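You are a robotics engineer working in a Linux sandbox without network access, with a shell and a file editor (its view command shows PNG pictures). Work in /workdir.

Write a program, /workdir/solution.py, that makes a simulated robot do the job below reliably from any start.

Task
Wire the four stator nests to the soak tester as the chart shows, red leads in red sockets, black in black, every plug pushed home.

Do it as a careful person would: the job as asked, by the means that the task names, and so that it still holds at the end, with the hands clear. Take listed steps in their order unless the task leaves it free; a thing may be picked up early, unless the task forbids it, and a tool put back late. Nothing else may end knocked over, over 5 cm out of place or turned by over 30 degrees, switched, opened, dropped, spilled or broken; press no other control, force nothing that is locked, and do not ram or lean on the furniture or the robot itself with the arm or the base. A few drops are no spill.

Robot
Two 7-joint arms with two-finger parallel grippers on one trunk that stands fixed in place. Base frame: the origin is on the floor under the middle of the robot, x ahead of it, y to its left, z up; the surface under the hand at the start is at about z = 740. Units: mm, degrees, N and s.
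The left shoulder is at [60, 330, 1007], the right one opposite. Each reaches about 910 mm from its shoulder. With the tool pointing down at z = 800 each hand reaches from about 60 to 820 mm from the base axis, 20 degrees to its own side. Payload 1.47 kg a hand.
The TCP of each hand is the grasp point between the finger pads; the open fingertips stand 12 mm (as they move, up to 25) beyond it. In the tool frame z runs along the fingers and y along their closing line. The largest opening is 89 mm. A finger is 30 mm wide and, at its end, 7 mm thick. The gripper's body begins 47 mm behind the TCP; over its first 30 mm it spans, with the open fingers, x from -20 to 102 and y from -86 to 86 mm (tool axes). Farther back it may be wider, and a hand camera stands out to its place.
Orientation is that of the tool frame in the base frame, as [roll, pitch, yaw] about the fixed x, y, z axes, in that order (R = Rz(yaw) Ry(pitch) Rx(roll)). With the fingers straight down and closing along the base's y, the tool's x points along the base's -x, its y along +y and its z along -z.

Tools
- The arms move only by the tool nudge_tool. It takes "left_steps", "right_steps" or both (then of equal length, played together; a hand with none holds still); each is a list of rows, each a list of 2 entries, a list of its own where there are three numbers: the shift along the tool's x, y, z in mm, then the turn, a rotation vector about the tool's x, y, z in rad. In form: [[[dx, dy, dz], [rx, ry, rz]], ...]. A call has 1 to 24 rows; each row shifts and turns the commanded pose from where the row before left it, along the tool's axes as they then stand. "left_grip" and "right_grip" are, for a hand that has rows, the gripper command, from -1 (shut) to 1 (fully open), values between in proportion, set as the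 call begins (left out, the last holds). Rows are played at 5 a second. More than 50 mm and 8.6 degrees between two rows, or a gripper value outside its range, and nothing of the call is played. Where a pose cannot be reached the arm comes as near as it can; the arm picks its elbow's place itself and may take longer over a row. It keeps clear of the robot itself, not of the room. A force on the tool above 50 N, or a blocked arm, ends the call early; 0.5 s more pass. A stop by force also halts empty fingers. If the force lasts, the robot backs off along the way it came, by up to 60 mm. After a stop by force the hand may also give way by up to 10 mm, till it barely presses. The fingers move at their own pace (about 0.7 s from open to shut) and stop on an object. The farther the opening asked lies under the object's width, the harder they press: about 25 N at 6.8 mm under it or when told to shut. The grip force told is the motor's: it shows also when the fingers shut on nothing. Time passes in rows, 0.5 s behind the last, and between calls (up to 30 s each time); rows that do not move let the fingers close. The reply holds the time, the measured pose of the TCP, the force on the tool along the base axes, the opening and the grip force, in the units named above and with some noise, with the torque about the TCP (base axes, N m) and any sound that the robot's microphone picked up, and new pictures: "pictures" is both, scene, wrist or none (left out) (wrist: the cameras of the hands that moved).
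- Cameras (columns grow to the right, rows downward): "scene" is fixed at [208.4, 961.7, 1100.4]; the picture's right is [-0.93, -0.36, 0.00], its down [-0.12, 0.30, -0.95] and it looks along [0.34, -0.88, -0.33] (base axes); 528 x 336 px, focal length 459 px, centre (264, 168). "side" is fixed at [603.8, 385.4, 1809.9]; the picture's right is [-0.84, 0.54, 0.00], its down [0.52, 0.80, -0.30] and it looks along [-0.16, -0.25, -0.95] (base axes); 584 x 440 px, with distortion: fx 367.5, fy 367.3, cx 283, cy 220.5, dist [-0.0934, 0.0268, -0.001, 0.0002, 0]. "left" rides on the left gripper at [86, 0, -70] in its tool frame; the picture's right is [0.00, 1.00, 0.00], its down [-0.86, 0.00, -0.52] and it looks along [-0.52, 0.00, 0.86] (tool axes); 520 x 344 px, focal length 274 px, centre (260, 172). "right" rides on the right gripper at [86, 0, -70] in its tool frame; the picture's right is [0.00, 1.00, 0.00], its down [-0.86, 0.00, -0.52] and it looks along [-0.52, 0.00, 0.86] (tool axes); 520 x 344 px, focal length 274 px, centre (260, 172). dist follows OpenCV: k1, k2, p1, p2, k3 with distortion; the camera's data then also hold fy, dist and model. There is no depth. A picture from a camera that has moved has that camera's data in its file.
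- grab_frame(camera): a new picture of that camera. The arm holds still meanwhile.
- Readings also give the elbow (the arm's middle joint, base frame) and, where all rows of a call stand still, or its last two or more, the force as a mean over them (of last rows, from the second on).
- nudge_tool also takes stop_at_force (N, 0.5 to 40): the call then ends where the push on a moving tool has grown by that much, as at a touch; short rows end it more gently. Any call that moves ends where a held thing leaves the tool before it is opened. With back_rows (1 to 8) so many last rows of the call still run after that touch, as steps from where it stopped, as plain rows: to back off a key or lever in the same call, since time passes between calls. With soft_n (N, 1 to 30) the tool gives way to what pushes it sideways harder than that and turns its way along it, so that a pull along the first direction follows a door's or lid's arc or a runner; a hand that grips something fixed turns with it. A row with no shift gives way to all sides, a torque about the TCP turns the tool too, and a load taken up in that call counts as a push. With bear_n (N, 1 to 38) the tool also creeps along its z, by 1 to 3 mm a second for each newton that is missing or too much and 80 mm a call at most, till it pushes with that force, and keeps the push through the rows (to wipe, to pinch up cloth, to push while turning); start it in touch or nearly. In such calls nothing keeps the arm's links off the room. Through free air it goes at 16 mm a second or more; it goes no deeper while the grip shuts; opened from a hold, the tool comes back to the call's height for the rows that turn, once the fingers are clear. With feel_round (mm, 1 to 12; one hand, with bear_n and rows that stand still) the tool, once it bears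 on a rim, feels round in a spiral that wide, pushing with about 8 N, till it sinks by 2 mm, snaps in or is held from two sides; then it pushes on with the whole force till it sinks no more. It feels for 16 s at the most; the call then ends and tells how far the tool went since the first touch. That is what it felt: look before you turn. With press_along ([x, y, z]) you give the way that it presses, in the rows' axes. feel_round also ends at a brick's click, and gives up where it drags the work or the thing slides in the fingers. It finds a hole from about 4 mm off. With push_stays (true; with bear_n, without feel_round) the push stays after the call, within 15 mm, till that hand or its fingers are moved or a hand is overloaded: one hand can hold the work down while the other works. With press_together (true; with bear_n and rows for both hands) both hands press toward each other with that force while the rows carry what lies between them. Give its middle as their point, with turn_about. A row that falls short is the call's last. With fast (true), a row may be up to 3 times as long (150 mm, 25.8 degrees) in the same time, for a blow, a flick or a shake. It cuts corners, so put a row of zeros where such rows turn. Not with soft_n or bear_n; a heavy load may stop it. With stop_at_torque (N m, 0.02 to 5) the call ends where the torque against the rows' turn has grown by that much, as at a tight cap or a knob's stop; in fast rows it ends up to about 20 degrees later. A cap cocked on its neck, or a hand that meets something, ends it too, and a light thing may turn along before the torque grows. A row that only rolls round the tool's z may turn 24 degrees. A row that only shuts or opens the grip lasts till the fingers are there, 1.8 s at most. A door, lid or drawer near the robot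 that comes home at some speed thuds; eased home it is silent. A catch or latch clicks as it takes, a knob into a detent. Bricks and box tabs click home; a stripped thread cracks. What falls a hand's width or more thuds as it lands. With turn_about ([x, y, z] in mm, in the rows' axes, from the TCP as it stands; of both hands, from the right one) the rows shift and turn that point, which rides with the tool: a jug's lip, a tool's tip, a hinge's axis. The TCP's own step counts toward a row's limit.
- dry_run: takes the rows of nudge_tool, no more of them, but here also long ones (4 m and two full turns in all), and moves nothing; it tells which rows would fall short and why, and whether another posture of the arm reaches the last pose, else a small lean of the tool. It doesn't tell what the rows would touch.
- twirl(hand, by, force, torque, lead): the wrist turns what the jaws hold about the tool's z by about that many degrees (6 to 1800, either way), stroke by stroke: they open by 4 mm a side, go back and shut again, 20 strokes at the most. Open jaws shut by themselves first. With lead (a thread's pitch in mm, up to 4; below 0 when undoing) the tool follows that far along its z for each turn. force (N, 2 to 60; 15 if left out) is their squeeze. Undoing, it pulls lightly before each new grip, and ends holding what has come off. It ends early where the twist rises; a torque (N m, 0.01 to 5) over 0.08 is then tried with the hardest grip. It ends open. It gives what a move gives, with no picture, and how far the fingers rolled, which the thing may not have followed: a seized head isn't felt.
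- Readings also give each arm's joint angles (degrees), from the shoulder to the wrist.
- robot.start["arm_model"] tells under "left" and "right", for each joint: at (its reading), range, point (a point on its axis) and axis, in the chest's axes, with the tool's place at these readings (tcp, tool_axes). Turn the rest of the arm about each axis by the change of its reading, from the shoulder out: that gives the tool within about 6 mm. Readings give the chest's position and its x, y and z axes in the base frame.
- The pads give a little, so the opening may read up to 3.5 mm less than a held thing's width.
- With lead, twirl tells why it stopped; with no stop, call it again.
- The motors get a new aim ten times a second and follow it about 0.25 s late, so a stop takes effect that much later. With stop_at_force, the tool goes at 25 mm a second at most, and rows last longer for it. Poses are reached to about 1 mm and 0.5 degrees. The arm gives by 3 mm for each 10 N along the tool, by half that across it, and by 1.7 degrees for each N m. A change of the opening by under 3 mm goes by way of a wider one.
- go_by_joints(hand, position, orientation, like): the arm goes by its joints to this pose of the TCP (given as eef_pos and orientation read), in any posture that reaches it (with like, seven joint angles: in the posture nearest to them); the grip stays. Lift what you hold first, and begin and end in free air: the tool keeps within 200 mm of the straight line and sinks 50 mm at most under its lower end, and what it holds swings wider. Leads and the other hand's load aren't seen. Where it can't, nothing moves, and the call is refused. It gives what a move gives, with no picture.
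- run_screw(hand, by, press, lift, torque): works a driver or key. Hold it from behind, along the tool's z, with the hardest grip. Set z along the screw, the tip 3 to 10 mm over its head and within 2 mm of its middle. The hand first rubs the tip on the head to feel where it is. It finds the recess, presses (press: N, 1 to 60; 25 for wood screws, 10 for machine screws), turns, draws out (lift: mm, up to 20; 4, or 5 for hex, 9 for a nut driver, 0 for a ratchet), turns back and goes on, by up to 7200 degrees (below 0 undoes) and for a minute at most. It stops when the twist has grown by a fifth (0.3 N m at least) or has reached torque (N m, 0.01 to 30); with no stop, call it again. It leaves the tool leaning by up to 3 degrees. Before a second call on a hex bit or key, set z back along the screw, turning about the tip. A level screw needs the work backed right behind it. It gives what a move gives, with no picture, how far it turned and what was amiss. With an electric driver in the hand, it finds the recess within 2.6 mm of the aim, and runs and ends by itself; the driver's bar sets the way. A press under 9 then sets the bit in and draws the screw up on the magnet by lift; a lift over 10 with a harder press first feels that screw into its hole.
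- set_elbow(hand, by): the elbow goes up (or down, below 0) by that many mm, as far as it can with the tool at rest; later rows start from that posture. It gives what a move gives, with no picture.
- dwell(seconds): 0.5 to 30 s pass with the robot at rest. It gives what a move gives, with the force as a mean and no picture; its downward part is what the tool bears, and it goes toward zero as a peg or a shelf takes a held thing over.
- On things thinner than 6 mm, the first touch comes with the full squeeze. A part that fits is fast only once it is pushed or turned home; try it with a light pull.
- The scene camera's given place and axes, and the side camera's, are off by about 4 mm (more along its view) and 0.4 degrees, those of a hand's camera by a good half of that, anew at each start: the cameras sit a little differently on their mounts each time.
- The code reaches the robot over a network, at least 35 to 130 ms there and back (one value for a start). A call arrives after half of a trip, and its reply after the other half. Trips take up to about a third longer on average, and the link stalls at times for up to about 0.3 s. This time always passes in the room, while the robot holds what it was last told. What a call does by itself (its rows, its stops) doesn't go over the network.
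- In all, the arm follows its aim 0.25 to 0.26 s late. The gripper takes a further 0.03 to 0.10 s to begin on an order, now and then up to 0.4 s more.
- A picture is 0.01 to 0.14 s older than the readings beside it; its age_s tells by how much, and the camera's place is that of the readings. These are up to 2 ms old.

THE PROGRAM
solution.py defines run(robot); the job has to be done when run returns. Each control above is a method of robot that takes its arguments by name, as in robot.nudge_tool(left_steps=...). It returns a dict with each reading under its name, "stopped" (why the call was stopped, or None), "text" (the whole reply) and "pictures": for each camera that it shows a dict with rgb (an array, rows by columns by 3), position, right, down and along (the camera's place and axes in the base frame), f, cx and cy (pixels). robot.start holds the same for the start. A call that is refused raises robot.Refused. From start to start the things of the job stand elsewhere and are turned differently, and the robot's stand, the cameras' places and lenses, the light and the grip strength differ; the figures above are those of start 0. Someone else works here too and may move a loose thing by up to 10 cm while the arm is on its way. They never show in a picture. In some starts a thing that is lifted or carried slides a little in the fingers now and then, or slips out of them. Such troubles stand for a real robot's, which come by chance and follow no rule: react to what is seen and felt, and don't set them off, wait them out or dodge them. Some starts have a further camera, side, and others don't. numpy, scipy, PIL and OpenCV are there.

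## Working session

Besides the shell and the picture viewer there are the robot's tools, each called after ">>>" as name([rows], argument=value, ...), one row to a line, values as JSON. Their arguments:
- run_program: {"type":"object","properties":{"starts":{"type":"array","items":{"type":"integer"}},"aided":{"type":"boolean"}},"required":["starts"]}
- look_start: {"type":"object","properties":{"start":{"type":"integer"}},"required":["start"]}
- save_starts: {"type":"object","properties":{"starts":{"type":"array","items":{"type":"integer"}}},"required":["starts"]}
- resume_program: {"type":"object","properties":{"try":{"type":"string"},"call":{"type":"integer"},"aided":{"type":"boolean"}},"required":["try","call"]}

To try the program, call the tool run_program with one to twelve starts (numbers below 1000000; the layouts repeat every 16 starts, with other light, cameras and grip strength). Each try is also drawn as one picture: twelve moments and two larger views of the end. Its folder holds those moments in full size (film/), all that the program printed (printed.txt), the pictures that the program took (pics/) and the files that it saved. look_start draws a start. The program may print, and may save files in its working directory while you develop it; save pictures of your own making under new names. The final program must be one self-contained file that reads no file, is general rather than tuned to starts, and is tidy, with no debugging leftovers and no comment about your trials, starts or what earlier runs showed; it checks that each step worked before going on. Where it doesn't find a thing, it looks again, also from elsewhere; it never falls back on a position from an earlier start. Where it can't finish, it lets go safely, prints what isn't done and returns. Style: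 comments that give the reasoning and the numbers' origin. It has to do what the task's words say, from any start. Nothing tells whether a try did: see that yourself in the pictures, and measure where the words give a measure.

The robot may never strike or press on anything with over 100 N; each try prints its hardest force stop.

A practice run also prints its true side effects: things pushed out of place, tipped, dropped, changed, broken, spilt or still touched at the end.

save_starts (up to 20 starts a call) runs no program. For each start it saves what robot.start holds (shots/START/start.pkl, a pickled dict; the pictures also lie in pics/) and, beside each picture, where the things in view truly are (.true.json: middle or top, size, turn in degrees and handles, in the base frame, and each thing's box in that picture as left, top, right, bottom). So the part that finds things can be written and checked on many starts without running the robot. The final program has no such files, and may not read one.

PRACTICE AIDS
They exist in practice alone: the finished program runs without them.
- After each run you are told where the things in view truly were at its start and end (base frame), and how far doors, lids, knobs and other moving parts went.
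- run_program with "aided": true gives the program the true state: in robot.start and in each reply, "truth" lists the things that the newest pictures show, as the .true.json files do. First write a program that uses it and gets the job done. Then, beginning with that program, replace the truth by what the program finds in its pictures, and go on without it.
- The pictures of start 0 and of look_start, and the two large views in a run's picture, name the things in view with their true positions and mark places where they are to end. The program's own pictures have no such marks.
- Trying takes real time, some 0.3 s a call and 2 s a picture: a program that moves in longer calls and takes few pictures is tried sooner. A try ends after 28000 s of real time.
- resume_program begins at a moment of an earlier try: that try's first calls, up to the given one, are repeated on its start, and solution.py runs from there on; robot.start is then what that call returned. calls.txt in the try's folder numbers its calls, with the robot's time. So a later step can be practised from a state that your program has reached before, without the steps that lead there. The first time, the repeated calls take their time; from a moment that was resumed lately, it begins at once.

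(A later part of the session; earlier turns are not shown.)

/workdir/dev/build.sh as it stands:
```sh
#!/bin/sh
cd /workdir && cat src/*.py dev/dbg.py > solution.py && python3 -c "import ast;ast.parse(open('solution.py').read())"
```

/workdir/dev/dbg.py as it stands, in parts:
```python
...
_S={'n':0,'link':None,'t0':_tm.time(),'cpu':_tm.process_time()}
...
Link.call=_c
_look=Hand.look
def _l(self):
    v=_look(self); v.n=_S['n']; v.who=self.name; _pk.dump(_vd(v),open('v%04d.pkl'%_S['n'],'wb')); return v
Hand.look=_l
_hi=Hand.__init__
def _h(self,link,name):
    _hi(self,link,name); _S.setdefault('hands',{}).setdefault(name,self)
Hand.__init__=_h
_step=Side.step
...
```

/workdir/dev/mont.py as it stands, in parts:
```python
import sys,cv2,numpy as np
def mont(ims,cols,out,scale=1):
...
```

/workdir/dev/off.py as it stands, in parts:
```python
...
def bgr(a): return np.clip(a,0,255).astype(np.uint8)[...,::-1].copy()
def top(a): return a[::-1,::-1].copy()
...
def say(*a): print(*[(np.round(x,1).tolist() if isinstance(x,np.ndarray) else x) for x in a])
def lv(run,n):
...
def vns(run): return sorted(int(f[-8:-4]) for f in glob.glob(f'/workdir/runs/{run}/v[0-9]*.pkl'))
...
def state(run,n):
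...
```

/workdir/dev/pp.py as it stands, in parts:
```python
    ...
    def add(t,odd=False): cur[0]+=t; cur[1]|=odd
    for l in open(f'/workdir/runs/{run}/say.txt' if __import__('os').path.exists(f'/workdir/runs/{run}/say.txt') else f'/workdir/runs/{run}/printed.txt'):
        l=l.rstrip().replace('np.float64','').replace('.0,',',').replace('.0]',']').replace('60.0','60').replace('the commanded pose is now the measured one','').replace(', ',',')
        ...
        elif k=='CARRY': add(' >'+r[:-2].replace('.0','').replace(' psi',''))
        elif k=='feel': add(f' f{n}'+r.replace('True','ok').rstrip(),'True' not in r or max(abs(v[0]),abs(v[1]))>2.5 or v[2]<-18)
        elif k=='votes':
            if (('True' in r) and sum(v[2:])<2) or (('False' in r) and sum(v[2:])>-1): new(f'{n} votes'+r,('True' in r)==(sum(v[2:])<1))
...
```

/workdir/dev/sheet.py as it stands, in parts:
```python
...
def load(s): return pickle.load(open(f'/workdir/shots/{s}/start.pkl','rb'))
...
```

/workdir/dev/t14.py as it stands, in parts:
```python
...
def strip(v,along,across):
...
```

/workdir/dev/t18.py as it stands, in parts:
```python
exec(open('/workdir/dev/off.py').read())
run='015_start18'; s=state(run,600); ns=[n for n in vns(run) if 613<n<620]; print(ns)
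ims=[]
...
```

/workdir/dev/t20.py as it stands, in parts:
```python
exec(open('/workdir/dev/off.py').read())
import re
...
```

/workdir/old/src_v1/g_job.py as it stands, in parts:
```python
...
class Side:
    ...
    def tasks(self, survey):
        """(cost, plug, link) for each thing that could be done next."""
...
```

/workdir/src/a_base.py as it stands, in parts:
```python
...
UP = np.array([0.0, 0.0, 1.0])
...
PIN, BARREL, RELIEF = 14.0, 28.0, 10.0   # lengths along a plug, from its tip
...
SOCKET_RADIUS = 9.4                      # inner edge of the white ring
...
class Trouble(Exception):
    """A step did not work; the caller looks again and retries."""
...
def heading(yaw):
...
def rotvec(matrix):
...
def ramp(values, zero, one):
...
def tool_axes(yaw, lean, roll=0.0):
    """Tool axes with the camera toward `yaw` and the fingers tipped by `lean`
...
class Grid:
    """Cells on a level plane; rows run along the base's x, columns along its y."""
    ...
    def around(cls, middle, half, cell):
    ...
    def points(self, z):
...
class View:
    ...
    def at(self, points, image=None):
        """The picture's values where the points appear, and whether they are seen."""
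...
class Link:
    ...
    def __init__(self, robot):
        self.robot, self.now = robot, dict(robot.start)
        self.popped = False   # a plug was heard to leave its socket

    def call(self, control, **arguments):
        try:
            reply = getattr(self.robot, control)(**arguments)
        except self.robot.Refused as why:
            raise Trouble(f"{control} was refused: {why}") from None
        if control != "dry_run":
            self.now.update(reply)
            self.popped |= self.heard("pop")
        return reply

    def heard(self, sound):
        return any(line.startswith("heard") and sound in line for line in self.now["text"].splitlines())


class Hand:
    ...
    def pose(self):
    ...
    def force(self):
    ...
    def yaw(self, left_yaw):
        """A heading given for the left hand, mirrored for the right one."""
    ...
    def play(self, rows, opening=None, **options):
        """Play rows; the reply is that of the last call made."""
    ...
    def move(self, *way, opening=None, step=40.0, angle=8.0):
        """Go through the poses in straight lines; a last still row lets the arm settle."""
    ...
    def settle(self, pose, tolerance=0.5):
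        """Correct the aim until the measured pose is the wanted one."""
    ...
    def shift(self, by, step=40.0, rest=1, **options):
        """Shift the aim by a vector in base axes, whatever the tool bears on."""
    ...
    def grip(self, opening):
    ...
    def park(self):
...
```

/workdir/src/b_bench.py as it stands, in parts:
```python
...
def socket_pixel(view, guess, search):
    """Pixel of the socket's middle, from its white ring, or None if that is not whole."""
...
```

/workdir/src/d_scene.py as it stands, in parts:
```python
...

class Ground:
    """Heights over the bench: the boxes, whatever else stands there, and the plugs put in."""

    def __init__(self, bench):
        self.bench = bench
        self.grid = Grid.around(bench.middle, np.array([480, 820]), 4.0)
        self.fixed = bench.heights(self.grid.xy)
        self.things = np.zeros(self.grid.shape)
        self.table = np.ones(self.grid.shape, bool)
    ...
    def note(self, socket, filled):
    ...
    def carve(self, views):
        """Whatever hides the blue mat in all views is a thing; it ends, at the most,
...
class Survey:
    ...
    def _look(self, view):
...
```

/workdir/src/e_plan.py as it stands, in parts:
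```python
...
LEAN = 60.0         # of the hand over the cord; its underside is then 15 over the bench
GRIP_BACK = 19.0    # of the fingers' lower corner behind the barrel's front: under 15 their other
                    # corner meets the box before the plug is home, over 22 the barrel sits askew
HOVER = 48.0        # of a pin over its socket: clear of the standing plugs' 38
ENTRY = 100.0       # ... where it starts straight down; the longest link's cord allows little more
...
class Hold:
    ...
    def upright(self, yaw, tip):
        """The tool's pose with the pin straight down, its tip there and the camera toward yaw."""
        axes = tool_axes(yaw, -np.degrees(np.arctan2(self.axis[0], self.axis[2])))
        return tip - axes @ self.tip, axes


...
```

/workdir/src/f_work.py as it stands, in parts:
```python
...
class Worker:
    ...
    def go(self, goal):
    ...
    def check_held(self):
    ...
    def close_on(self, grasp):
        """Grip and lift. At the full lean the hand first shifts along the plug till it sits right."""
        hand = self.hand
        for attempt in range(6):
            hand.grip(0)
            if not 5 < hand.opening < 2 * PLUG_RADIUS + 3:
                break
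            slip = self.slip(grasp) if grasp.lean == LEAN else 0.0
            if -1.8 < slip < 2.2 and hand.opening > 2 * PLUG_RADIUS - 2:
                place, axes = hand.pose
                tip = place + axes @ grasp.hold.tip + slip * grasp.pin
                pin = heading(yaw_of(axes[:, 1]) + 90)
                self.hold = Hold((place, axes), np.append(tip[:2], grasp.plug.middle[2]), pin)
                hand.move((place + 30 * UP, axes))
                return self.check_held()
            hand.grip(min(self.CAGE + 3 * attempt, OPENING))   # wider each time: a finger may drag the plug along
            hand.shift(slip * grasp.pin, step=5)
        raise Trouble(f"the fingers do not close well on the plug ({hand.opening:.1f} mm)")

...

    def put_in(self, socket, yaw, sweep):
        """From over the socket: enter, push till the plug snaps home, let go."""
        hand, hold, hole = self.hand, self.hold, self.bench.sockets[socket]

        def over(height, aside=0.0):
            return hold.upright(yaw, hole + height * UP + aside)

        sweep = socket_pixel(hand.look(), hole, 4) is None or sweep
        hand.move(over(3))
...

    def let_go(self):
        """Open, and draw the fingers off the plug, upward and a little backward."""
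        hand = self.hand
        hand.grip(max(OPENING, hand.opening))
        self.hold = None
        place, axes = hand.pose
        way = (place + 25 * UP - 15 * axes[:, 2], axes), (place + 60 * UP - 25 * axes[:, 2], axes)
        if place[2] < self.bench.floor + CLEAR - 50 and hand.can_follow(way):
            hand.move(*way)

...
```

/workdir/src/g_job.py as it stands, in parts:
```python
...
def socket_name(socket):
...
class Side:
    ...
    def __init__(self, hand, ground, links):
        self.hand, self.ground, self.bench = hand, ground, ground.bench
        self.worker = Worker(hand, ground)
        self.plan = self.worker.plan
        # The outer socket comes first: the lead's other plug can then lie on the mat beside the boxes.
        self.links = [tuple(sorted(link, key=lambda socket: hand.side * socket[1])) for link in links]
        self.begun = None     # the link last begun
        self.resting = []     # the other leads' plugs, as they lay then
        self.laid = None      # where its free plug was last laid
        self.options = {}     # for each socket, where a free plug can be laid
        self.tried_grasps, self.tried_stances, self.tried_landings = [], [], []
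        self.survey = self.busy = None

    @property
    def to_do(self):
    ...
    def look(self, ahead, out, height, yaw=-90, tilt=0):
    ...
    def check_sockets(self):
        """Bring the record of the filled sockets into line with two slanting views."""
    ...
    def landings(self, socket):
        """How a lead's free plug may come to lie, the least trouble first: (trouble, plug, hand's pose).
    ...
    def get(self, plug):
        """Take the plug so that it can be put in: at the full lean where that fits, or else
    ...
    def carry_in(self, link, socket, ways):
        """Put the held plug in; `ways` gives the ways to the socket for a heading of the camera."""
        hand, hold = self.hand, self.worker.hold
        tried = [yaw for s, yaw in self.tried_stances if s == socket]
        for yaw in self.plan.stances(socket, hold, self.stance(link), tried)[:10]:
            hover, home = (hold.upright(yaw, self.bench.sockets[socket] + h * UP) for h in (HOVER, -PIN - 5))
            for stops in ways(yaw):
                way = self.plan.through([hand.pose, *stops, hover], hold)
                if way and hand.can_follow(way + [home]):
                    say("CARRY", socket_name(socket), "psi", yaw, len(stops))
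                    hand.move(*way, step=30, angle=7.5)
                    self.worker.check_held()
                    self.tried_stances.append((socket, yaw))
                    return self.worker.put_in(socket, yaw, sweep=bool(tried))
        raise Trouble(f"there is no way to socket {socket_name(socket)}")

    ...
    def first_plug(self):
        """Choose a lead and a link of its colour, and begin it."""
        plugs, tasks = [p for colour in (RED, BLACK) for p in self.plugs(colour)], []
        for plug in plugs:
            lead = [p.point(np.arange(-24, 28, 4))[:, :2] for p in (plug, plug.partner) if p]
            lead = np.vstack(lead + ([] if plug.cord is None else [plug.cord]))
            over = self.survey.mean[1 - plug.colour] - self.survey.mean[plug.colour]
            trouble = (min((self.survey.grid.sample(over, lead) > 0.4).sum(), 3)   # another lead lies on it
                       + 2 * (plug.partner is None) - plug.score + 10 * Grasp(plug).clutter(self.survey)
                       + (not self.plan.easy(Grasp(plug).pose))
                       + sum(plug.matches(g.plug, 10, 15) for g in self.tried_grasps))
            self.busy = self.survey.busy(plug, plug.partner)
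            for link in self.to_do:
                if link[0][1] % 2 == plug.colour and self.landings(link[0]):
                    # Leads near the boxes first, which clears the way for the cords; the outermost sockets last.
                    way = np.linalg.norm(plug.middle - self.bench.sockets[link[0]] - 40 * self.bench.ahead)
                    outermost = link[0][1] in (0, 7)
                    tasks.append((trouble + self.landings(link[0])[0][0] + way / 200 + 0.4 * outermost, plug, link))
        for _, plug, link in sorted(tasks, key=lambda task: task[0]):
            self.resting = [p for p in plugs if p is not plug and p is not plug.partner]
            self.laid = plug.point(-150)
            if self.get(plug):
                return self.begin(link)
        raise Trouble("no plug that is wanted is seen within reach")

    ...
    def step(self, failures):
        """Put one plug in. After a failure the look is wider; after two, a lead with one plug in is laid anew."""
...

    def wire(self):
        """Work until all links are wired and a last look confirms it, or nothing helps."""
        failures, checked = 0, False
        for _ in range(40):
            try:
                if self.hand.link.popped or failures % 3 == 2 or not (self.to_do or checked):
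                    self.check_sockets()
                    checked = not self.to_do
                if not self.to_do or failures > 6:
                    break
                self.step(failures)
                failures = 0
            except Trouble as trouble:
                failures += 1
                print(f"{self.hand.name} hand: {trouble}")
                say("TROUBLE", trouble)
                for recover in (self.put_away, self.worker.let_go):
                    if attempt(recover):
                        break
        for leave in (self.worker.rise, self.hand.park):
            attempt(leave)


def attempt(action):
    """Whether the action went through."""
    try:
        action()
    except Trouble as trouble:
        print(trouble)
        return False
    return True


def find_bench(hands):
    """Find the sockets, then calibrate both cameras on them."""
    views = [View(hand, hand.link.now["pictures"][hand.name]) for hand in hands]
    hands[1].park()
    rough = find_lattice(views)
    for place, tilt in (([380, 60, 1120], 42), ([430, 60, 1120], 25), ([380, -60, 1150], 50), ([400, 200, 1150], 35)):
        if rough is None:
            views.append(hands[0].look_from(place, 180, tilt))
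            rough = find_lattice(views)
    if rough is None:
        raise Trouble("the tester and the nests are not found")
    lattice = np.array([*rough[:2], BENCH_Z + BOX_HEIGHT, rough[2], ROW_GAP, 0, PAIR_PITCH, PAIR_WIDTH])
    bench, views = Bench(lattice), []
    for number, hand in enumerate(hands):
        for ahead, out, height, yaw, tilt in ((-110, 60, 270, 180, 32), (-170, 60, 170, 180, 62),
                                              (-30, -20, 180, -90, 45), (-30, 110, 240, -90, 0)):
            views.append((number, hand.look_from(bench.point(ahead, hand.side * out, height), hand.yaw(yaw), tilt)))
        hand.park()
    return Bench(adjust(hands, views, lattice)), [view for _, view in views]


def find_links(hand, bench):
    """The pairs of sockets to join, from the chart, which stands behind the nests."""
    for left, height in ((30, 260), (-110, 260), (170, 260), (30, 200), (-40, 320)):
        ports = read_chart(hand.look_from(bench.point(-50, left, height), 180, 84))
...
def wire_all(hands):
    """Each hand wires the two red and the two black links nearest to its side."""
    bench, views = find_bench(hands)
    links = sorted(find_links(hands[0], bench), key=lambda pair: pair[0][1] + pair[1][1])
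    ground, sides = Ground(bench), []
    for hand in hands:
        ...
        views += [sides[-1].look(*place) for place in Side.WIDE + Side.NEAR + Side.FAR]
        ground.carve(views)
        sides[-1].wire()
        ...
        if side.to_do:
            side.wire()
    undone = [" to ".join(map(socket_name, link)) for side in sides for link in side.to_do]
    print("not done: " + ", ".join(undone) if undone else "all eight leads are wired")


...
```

View /workdir/out/m.png

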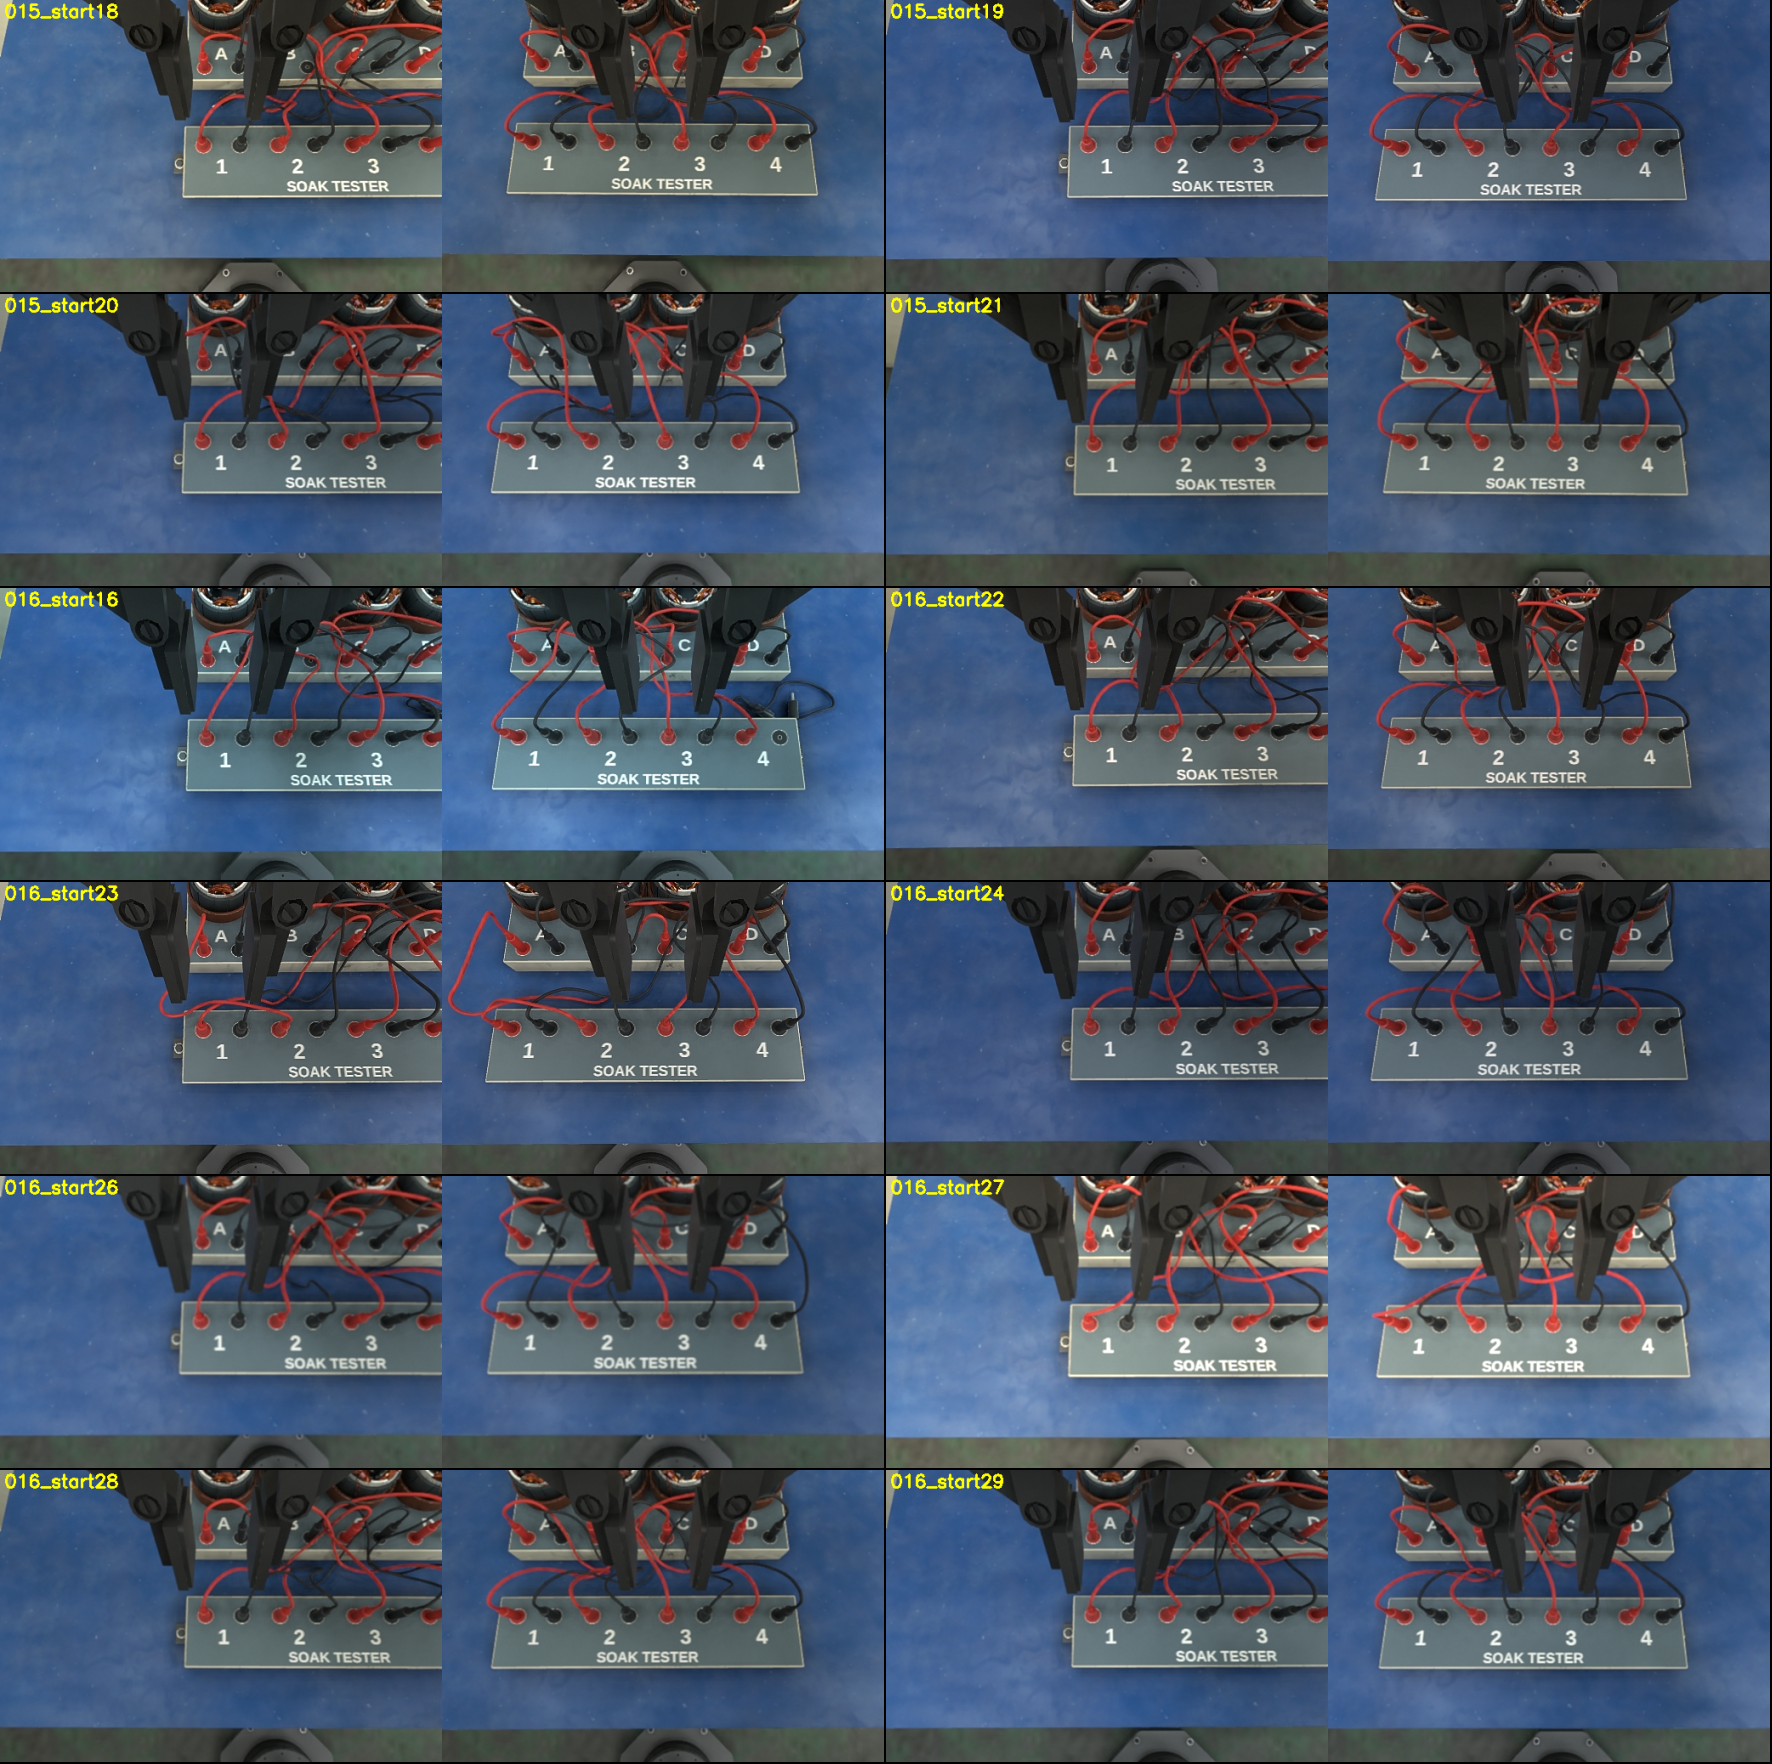

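```bash
cd /workdir && cat > dev/t22.py <<'E'
exec(open('/workdir/dev/off.py').read())
import re,os
ims=[]
for run in sorted(glob.glob('runs/01[56]_start*')):
    run=run[5:]; f=f'runs/{run}/say.txt'; f=f if os.path.exists(f) else f'runs/{run}/printed.txt'
    L=open(f).read().splitlines(); k=0
    for i,l in enumerate(L):
        if 'CARRY' in l:
            n=int(l[1:].split()[0]); name=l.split('CARRY ')[1].split(' psi')[0]
            fe=[m for m in L[i+1:i+4] if ' feel ' in m]
            if not fe or 'sweep' not in fe[0]: continue
            k+=1
            if k>5: continue
            col,nm=name.split(); s=(int(nm in'ABCD'),2*max('ABCD'.find(nm),'1234'.find(nm))+(col=='black'))
            S=state(run,n); hole=S.bench.sockets[s]; vn=min(m for m in vns(run) if m>n); v=lv(run,vn)
            g=Grid.around(hole,45,0.35); rgb,seen=v.at(g.points(hole[2])); rgb=rgb*1.4; rgb[~seen]*=0.5
            im=np.ascontiguousarray(top(bgr(rgb))); cv2.putText(im,f'{run[-2:]} {vn} {name}',(3,14),0,0.5,(0,255,255),1); cv2.putText(im,fe[0].split('feel')[1][:28],(3,250),0,0.45,(0,255,255),1); ims.append(im)
mont(ims,6,'out/m.png',1.0)
E
python3 dev/t22.py
```

```text
(no output)
```

View /workdir/out/m.png

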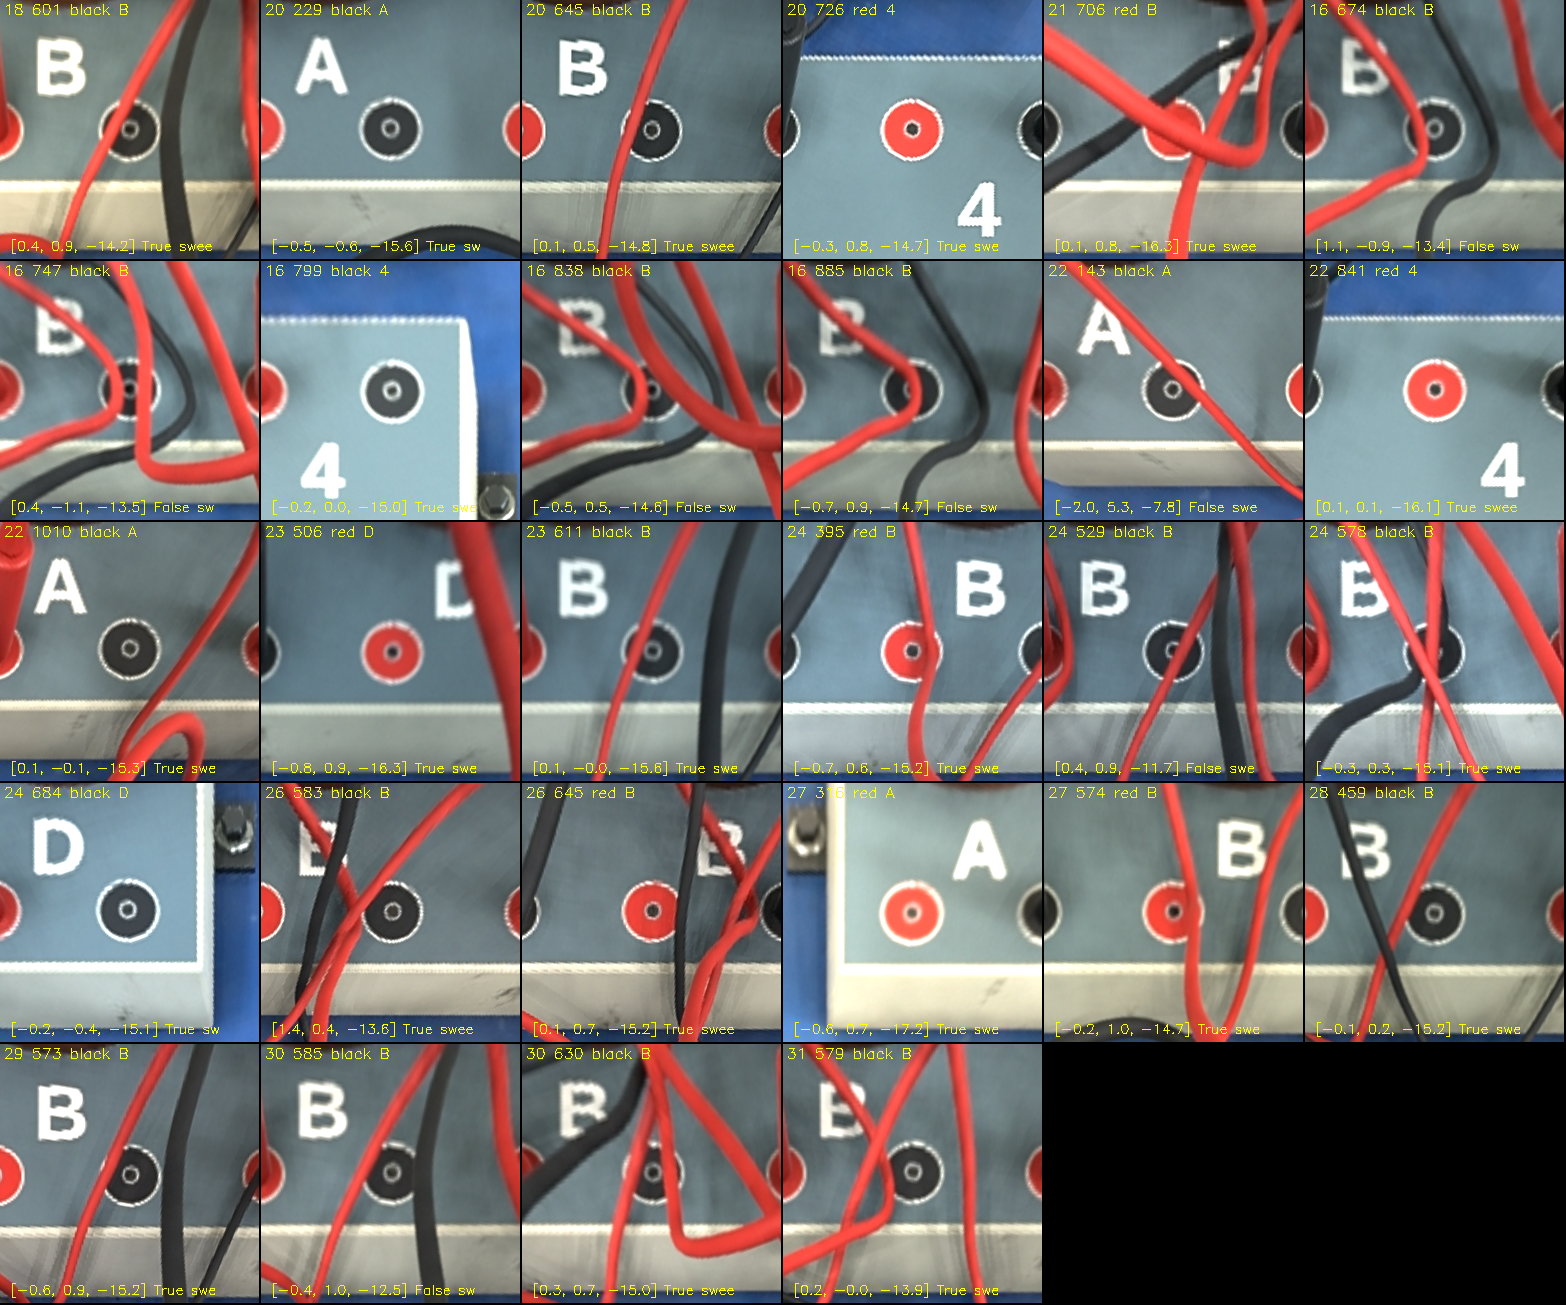

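```bash
cd /workdir && rm -rf old/src_v4 && cp -r src old/src_v4 && python3 - <<'E'
import re
p='src/f_work.py'; s=open(p).read()
a=s.index("    def put_in("); b=s.index("    def let_go(")
new='''    def height(self, hole):
        """Of the held plug's tip over the hole."""
        place, axes = self.hand.pose
        return (place + axes @ self.hold.tip - hole)[2]

    def wipe(self, hole, yaw, way):
        """Push a cord off the socket with the pin, which first feels for the box and then stays just clear of it."""
        hand, start = self.hand, hole - 12 * way
        hand.move(self.hold.upright(yaw, start + HOVER * UP))
        hand.move(self.hold.upright(yaw, start + 6 * UP), step=15)
        hand.shift(-11 * UP, step=2, stop_at_force=2)
        level = self.height(hole) + 0.8
        hand.settle(self.hold.upright(yaw, start + level * UP), 0.8)
        hand.shift(32 * way, step=5, stop_at_force=4)
        say("wipe", round(way @ self.bench.left), round(level, 1), round(self.height(hole), 1), round((hand.pose[0] + hand.pose[1] @ self.hold.tip - hole) @ way), hand.force)
        return level

    def press(self, hole, axes):
        """Push the entered plug down with some 20 N, then ease off; this gives the pin's depth under that load.
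        The wrist bends under it and would cant the plug, so each short step is aimed anew."""
        hand, lag = self.hand, np.zeros((2, 3))
        spot = hand.pose[0] + (hand.pose[1] - axes) @ self.hold.tip
        for _ in range(12):
            spot[2] = hand.pose[0][2] - 3
            hand.move((spot, axes))
            lag += spot - hand.pose[0], rotvec(axes @ hand.pose[1].T)
            if hand.force[2] > 17:
                break
        depth = -self.height(hole)
        say("press", _ + 1, round(depth, 1), hand.force.round(), self.hand.link.snapped)
        hand.move((hand.pose[0] - 0.8 * lag[0], Rotation.from_rotvec(-0.8 * lag[1]).as_matrix() @ hand.pose[1]))
        say("eased", hand.force.round())
        return depth

    def slide_grip(self, by):
        """Grip the plug higher or lower while its pin stands in the hole."""
        hand, (place, axes) = self.hand, self.hand.pose
        hand.grip(self.CAGE)
        hand.move((place + by * UP, axes))
        hand.settle((place + by * UP, axes), 1.0)
        hand.grip(0)

    def put_in(self, socket, yaw):
        """From over the socket: find the hole, push the plug home, let go."""
        hand, hold, hole = self.hand, self.hold, self.bench.sockets[socket]
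        side, axes = cord_side(hand.look(), hole, self.bench.left), hold.upright(yaw, hole)[1]
        for search in (3, 5, 5, 8):
            start = hold.upright(yaw, hole + (self.wipe(hole, yaw, side * self.bench.left) if side else 1.5) * UP)
            hand.move(start)
            hand.settle(start, 0.8)
            self.check_held()
            hand.link.snapped = False
            hand.play([hand.STILL] * 3, bear_n=6, feel_round=search, press_along=hold.axis.tolist())
            depth = -self.height(hole)
            say("feel", hand.pose[0] + hand.pose[1] @ hold.tip - hole, hand.link.snapped, round(hand.link.now["t"]))
            if depth > PIN / 2:
                depth = self.press(hole, axes)
            if 10 < depth < PIN + 4 and not (hand.link.snapped and depth > HOME):
                # The fingers may bear on the box, or on a cord under them.
                say("look", hand.look().n)
                self.slide_grip(5)
                depth = self.press(hole, axes) + 5
                if not hand.link.snapped or (depth < HOME and search < 8):
                    self.slide_grip(-5)
            if hand.link.snapped and (depth > HOME or search == 8):
                self.ground.note(socket, True)
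                return self.let_go()
            say("look", hand.look().n)
            hand.shift(25 * UP, step=4)
            hand.move(hold.upright(yaw, hole + HOVER * UP))
            side = -side or cord_side(hand.look(), hole, self.bench.left) or 1
        hand.move(hold.upright(yaw, hole + ENTRY * UP))
        raise Trouble("the plug does not go home")

'''
s=s[:a]+new+s[b:]
s=s.replace('''raise Trouble(f"the fingers do not close well on the plug ({hand.opening:.1f} mm)")''','''raise Trouble("the fingers do not close well on the plug")''')
s=s.replace("if -1.8 < slip < 2.2 and","if -1.7 < slip < 2.1 and")
open(p,'w').write(s)

p='src/e_plan.py'; s=open(p).read()
s=s.replace("GRIP_BACK = 19.0 ","GRIP_BACK = 20.0 ")
s=s.replace('''HOVER = 48.0 ''','''HOME = 15.0         # the least depth of a pin that is home: under load its 14 read about 16.4
HOVER = 48.0 ''')
s=s.replace('''        """The tool's pose with the pin straight down, its tip there and the camera toward yaw."""
        axes = tool_axes(yaw, -np.degrees(np.arctan2(self.axis[0], self.axis[2])))''','''        """The tool's pose with the pin down, its tip there and the camera toward yaw.
        The pin leans by the 2 degrees that the wrist bends the other way when it pushes."""
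        axes = tool_axes(yaw, 2 - np.degrees(np.arctan2(self.axis[0], self.axis[2])))''')
open(p,'w').write(s)

p='src/a_base.py'; s=open(p).read()
s=s.replace('''        self.popped = False   # a plug was heard to leave its socket
''','''        self.snapped = self.popped = False   # a plug was heard to go home, or to leave its socket
''')
s=s.replace('''            self.popped |= self.heard("pop")
        return reply

    def heard(self, sound):
        return any(line.startswith("heard") and sound in line for line in self.now["text"].splitlines())
''','''            heard = " ".join(line for line in reply["text"].splitlines() if line.startswith("heard"))
            self.snapped |= "snap" in heard
            self.popped |= "pop" in heard
        return reply
''')
open(p,'w').write(s)

p='src/d_scene.py'; s=open(p).read()
s=s.replace('''class Ground:''','''def cord_side(view, hole, row):
    """0 if a socket's white ring is whole; else 1 or -1 for the side, along the row, where more of it is covered."""
    if socket_pixel(view, hole, 4) is not None:
        return 0
    spokes = np.array([heading(a) for a in np.arange(0, 360, 7.5)])
    green = view.at(hole + spokes[:, None] * (SOCKET_RADIUS + np.arange(0, 2, 0.5))[:, None])[0][..., 1].mean(1)
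    return 1 if ramp(green / np.percentile(green, 75), 0.7, 0.45) @ spokes @ row > 0 else -1


class Ground:''')
open(p,'w').write(s)

p='src/g_job.py'; s=open(p).read()
s=s.replace("return self.worker.put_in(socket, yaw, sweep=bool(tried))","return self.worker.put_in(socket, yaw)")
s=s.replace('''                    # Leads near the boxes first, which clears the way for the cords; the outermost sockets last.
                    way = np.linalg.norm(plug.middle - self.bench.sockets[link[0]] - 40 * self.bench.ahead)
                    outermost = link[0][1] in (0, 7)
                    tasks.append((trouble + self.landings(link[0])[0][0] + way / 200 + 0.4 * outermost, plug, link))''','''                    # Leads near the boxes first, which clears the way for the cords;
                    # and the middle nests' sockets first, as the cords come to lie over them.
                    way = np.linalg.norm(plug.middle - self.bench.sockets[link[0]] - 40 * self.bench.ahead)
                    outward = abs(max(link)[1] - 3.5)
                    tasks.append((trouble + self.landings(link[0])[0][0] + way / 200 + 0.7 * outward, plug, link))''')
a=s.index("    def wire(self):"); b=s.index("def attempt(")
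s=s[:a]+'''    def take_turn(self):
        """Wire one more link, unless nothing helps, and make room for the other hand.
        A look at all sockets confirms the last link."""
        wanted, failures = len(self.to_do) - 1, 0
        while failures < 7:
            try:
                if self.hand.link.popped or failures % 3 == 2 or not self.to_do:
                    self.check_sockets()
                if len(self.to_do) <= wanted or self.steps_left == 0:
                    break
                self.steps_left -= 1
                self.step(failures)
                failures = 0
            except Trouble as trouble:
                failures += 1
                print(f"{self.hand.name} hand: {trouble}")
                say("TROUBLE", trouble)
                attempt(self.put_away) or attempt(self.worker.let_go)
        self.leave()

    def leave(self):
        attempt(self.worker.rise)
        attempt(self.hand.park)


'''+s[b:]
s=s.replace('''        self.survey = self.busy = None
''','''        self.survey = self.busy = None
        self.steps_left = 28  # eight are needed if all goes well
''')
a=s.index("        ground.carve(views)"); b=s.index("    undone = [")
s=s[:a]+'''        hand.park()
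    ground.carve(views)
    for _ in range(10):   # four turns each, and more where a hand had to give up for a while
        for side in sides:
            if side.to_do and side.steps_left:
                side.take_turn()
'''+s[b:]
s=s.replace('"""Each hand wires the two red and the two black links nearest to its side."""','"""Each hand wires the two red and the two black links nearest to its side, in turn with the other."""')
open(p,'w').write(s)

p='dev/dbg.py'; s=open(p).read()
s=s.replace('''    v=_look(self); v.n''','''    v=_look(self); _z(self); v.n''')
s=s.replace('''_look=Hand.look
''','''_look=Hand.look
def _z(h):
    b=_S.get('bench')
    for t in h.link.now.get('truth') or []:
        if b is not None and t['name'].endswith(' plug') and 775<t['centre'][2]<800:
            d=np.linalg.norm(b.sockets[...,:2]-t['centre'][:2],axis=2); k=np.unravel_index(d.argmin(),d.shape)
            if d.min()<5 and _S.setdefault('z',{}).get(k)!=t['centre'][2]: _S['z'][k]=t['centre'][2]; say('Z',socket_name(k).replace(' ',''),round(t['centre'][2]-782))
''')
open(p,'w').write(s)
E
sh dev/build.sh; python3 - <<'E'
exec(open('/workdir/dev/off.py').read())
import os
for run in ['015_start18','016_start16','016_start22','016_start23','016_start24','016_start26','016_start28','016_start29','016_start30']:
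    f=f'/workdir/runs/{run}/say.txt'; f=f if os.path.exists(f) else f'/workdir/runs/{run}/printed.txt'
    out=[]
    for l in open(f):
        if 'CARRY' in l:
            n=int(l[1:].split()[0]); name=l.split('CARRY ')[1].split(' psi')[0]
            col,nm=name.split(); s=(int(nm in'ABCD'),2*max('ABCD'.find(nm),'1234'.find(nm))+(col=='black'))
            S=state(run,n); vn=min(m for m in vns(run) if m>n); c=cord_side(lv(run,vn),S.bench.sockets[s],S.bench.left)
            if c and vn<900: out.append((vn,name,c))
    print(run,out)
E
```

```text
015_start18 [(601, 'black B', 1)]
016_start16 [(674, 'black B', 1), (747, 'black B', 1), (838, 'black B', -1), (885, 'black B', 1)]
016_start22 [(143, 'black A', -1)]
016_start23 [(611, 'black B', 1)]
016_start24 [(395, 'red B', -1), (529, 'black B', -1), (578, 'black B', 1)]
016_start26 [(583, 'black B', 1), (645, 'red B', -1)]
016_start28 [(459, 'black B', 1)]
016_start29 [(573, 'black B', 1)]
016_start30 [(585, 'black B', -1), (630, 'black B', -1)]
```

```bash
cd /workdir && python3 - <<'E'
p='src/f_work.py'; s=open(p).read()
s=s.replace('''            hand.move(hold.upright(yaw, hole + HOVER * UP))
            side = -side''','''            hand.move(hold.upright(yaw, hole + HOVER * UP))
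            if depth > PIN + 4:   # deeper than a pin is long: the plug has turned or slid in the fingers
                break
            side = -side''')
open(p,'w').write(s)
p='dev/pp.py'; s=open(p).read()
s=s.replace("""        elif k=='feel': add(f' f{n}'+r.replace('True','ok').rstrip(),'True' not in r or max(abs(v[0]),abs(v[1]))>2.5 or v[2]<-18)
""","""        elif k=='feel': add(f' f{n}'+r.split(']')[0].strip()+']'+'!'*('True' in r),max(abs(v[0]),abs(v[1]))>2.5 or not -17<v[2]<-7)
        elif k=='press': add(' p%d:%g/%g'%(v[0],v[1],v[4])+' NOSNAP'*('False' in r),'False' in r or not 15.3<v[1]<18)
        elif k=='eased':
            if max(map(abs,v))>7: add(' e'+r)
        elif k=='Z':
            if v[-1]: add(' Z'+r,True)
""")
open(p,'w').write(s)
E
sh dev/build.sh
```

```text
(no output)
```

>>> run_program(starts=[48,38,45,40], aided=true)

```text
start 48: the program ran to its end; ended at 1951 s after 1337 calls; force stops 1, the hardest at 67 N; side effects: none; picture: runs/019_start48/film.png
truly, at the start (base frame, mm): red lead middle [416.0, 498.0, 744.0]; red plug middle [400.0, 386.0, 746.0], turned 178.0 degrees; red plug middle [440.0, 394.0, 746.0], turned -180.0 degrees; black lead middle [454.0, -290.0, 743.0]; black plug middle [403.0, -192.0, 746.0], turned 13.0 degrees; black plug middle [441.0, -182.0, 746.0], turned -159.0 degrees; red lead middle [534.0, -317.0, 743.0]; red plug middle [508.0, -215.0, 746.0], turned -151.0 degrees; red plug middle [545.0, -205.0, 746.0], turned -6.0 degrees; black lead middle [465.0, 485.0, 744.0]; black plug middle [477.0, 377.0, 746.0], turned 16.0 degrees; black plug middle [514.0, 387.0, 746.0], turned 17.0 degrees; red lead middle [650.0, 430.0, 743.0]; red plug middle [599.0,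 333.0, 746.0], turned -12.0 degrees; red plug middle [635.0, 322.0, 746.0], turned 98.0 degrees; black lead middle [629.0, -307.0, 743.0]
truly, at the end (base frame, mm): red lead middle [600.0, 207.0, 827.0]; red plug middle [504.0, 145.0, 782.0], turned 138.0 degrees; red plug middle [617.0, 243.0, 782.0], turned -19.0 degrees; black lead middle [579.0, -6.0, 798.0]; black plug middle [617.0, 97.0, 782.0], turned -143.0 degrees; black plug middle [504.0, -99.0, 782.0], turned 162.0 degrees; red lead middle [585.0, 40.0, 809.0]; red plug middle [617.0, 145.0, 782.0], turned -121.0 degrees; red plug middle [504.0, -51.0, 782.0], turned 180.0 degrees; black lead middle [601.0, 119.0, 817.0]; black plug middle [504.0, 195.0, 782.0], turned -156.0 degrees; black plug middle [617.0, -1.0, 782.0], turned -96.0 degrees; red lead middle [600.0, 170.0, 809.0]; red plug middle [504.0, 243.0, 782.0], turned -164.0 degrees; red plug middle [617.0, 47.0, 782.0], turned -117.0 degrees; black lead middle [557.0, -81.0, 831.0]
the chart says A to 2, B to 4, C to 1, D to 3
right hand: the right hand does not get to its place
the plug has slipped out of the fingers
right hand: the plug does not go home
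right hand: a finger comes down on something
right hand: the fingers do not close well on the plug
right hand: the right hand was stopped: stopped in row 2 (right hand): the force on the tool passed its limit at 67 N (the readings are from after the stop); the commanded pose is now the measured one
all eight leads are wired
TRUTH  r0 -- r0 b0 r0 b0 -- -- | r0 b0 r0 -- -- -- r0 b0 |
real 3681 s, cpu 110

start 38: the program ran to its end; ended at 1829 s after 1287 calls; force stops 1, the hardest at 55 N; side effects: none; picture: runs/019_start38/film.png
truly, at the start (base frame, mm): red lead middle [540.0, 506.0, 744.0]; red plug middle [479.0, 413.0, 746.0], turned 152.0 degrees; red plug middle [515.0, 401.0, 746.0], turned 157.0 degrees; black lead middle [465.0, -271.0, 743.0]; black plug middle [473.0, -161.0, 746.0], turned -21.0 degrees; black plug middle [510.0, -171.0, 746.0], turned 174.0 degrees; red lead middle [565.0, -280.0, 743.0]; red plug middle [550.0, -172.0, 746.0], turned -175.0 degrees; red plug middle [588.0, -174.0, 746.0], turned -148.0 degrees; black lead middle [590.0, 476.0, 744.0]; black plug middle [573.0, 370.0, 746.0], turned -180.0 degrees; black plug middle [610.0, 366.0, 746.0], turned -176.0 degrees; red lead middle [682.0, 477.0, 743.0]; red plug middle [658.0, 370.0, 746.0], turned 2.0 degrees; red plug middle [695.0, 369.0, 746.0], turned 112.0 degrees; black lead middle [666.0, -231.0, 743.0]
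truly, at the end (base frame, mm): red lead middle [618.0, 190.0, 792.0]; red plug middle [667.0, 97.0, 782.0], turned 157.0 degrees; red plug middle [554.0, 293.0, 782.0], turned 163.0 degrees; black lead middle [637.0, 37.0, 815.0]; black plug middle [554.0, 49.0, 782.0], turned -114.0 degrees; black plug middle [667.0, -49.0, 782.0], turned -164.0 degrees; red lead middle [634.0, 81.0, 819.0]; red plug middle [554.0, 97.0, 782.0], turned -125.0 degrees; red plug middle [667.0, -1.0, 782.0], turned -138.0 degrees; black lead middle [637.0, 166.0, 821.0]; black plug middle [554.0, 147.0, 782.0], turned 128.0 degrees; black plug middle [667.0, 245.0, 782.0], turned 162.0 degrees; red lead middle [583.0, 256.0, 814.0]; red plug middle [554.0, 195.0, 782.0], turned -61.0 degrees; red plug middle [667.0, 293.0, 783.0], turned 170.0 degrees; black lead middle [647.0, 19.0, 829.0]
the chart says A to 2, B to 4, C to 1, D to 3
left hand: the left hand was stopped: stopped in row 2 (left hand): the force on the tool passed its limit at 55 N (the readings are from after the stop); the commanded pose is now the measured one
left hand: a finger comes down on something
left hand: the left hand was stopped: stopped in row 7 (left hand): the held thing left the tool; the commanded pose is now the measured one
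all eight leads are wired
TRUTH  r1 b0 -- -- r0 -- r0 b0 | r0 -- r0 b0 r0 b0 -- -- |
real 3485 s, cpu 96

start 45: the program ran to its end; ended at 1274 s after 859 calls; force stops 0; side effects: none; picture: runs/019_start45/film.png
truly, at the start (base frame, mm): red lead middle [486.0, 470.0, 743.0]; red plug middle [462.0, 363.0, 746.0], turned 2.0 degrees; red plug middle [500.0, 361.0, 746.0], turned 112.0 degrees; black lead middle [529.0, -334.0, 744.0]; black plug middle [460.0, -246.0, 746.0], turned 26.0 degrees; black plug middle [495.0, -231.0, 746.0], turned 29.0 degrees; red lead middle [562.0, -337.0, 744.0]; red plug middle [568.0, -227.0, 746.0], turned 170.0 degrees; red plug middle [604.0, -237.0, 746.0], turned 169.0 degrees; black lead middle [588.0, 466.0, 743.0]; black plug middle [575.0, 357.0, 746.0], turned 176.0 degrees; black plug middle [613.0, 359.0, 746.0], turned 13.0 degrees; red lead middle [672.0, 463.0, 743.0]; red plug middle [658.0, 355.0, 746.0], turned 8.0 degrees; red plug middle [696.0, 356.0, 746.0], turned 118.0 degrees; black lead middle [629.0, -279.0, 743.0]
truly, at the end (base frame, mm): red lead middle [619.0, 145.0, 792.0]; red plug middle [667.0, 47.0, 782.0], turned 169.0 degrees; red plug middle [554.0, 243.0, 782.0], turned -143.0 degrees; black lead middle [636.0, -16.0, 810.0]; black plug middle [554.0, -1.0, 782.0], turned -110.0 degrees; black plug middle [667.0, -99.0, 782.0], turned -136.0 degrees; red lead middle [652.0, 26.0, 824.0]; red plug middle [554.0, -51.0, 782.0], turned -179.0 degrees; red plug middle [667.0, 145.0, 782.0], turned 140.0 degrees; black lead middle [651.0, 120.0, 815.0]; black plug middle [554.0, 195.0, 782.0], turned -165.0 degrees; black plug middle [667.0, -1.0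, 782.0], turned -78.0 degrees; red lead middle [642.0, 156.0, 806.0]; red plug middle [554.0, 145.0, 782.0], turned 118.0 degrees; red plug middle [667.0, 243.0, 782.0], turned 164.0 degrees; black lead middle [649.0, -23.0, 807.0]
the chart says A to 2, B to 4, C to 1, D to 3
all eight leads are wired
TRUTH  r0 -- r0 -- r0 b0 -- b0 | r0 b0 r0 -- -- b0 r0 -- |
real 2456 s, cpu 75

start 40: the program ran to its end; ended at 1348 s after 913 calls; force stops 0; side effects: none; picture: runs/019_start40/film.png
truly, at the start (base frame, mm): red lead middle [455.0, 476.0, 743.0]; red plug middle [396.0, 384.0, 746.0], turned -18.0 degrees; red plug middle [430.0, 369.0, 746.0], turned 92.0 degrees; black lead middle [435.0, -245.0, 743.0]; black plug middle [419.0, -137.0, 746.0], turned -8.0 degrees; black plug middle [457.0, -138.0, 746.0], turned -174.0 degrees; red lead middle [571.0, -289.0, 744.0]; red plug middle [513.0, -197.0, 746.0], turned -156.0 degrees; red plug middle [548.0, -182.0, 746.0], turned -161.0 degrees; black lead middle [547.0, 486.0, 744.0]; black plug middle [515.0, 377.0, 746.0], turned 170.0 degrees; black plug middle [553.0, 382.0, 746.0], turned 174.0 degrees; red lead middle [592.0, 510.0, 743.0]; red plug middle [596.0, 402.0, 746.0], turned 10.0 degrees; red plug middle [634.0, 408.0, 746.0], turned 13.0 degrees; black lead middle [622.0, -286.0, 743.0]
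truly, at the end (base frame, mm): red lead middle [568.0, 193.0, 791.0]; red plug middle [617.0, 97.0, 782.0], turned 157.0 degrees; red plug middle [504.0, 293.0, 782.0], turned -151.0 degrees; black lead middle [577.0, 47.0, 801.0]; black plug middle [617.0, 147.0, 782.0], turned -148.0 degrees; black plug middle [504.0, -49.0, 782.0], turned -178.0 degrees; red lead middle [569.0, 101.0, 798.0]; red plug middle [617.0, 195.0, 782.0], turned -133.0 degrees; red plug middle [504.0, -1.0, 782.0], turned -177.0 degrees; black lead middle [594.0, 180.0, 835.0]; black plug middle [617.0, 245.0, 782.0], turned 142.0 degrees; black plug middle [504.0, 147.0, 782.0], turned -16.0 degrees; red lead middle [586.0, 207.0, 808.0]; red plug middle [504.0, 195.0, 782.0], turned 127.0 degrees; red plug middle [617.0, 293.0, 782.0], turned 166.0 degrees; black lead middle [586.0, 17.0, 812.0]
the chart says A to 2, B to 4, C to 1, D to 3
left hand: the plug does not go home
right hand: a finger comes down on something
all eight leads are wired
TRUTH  r0 b0 r0 b0 r0 -- -- -- | r0 -- r0 b0 -- -- r0 b0 |
real 2635 s, cpu 91
```

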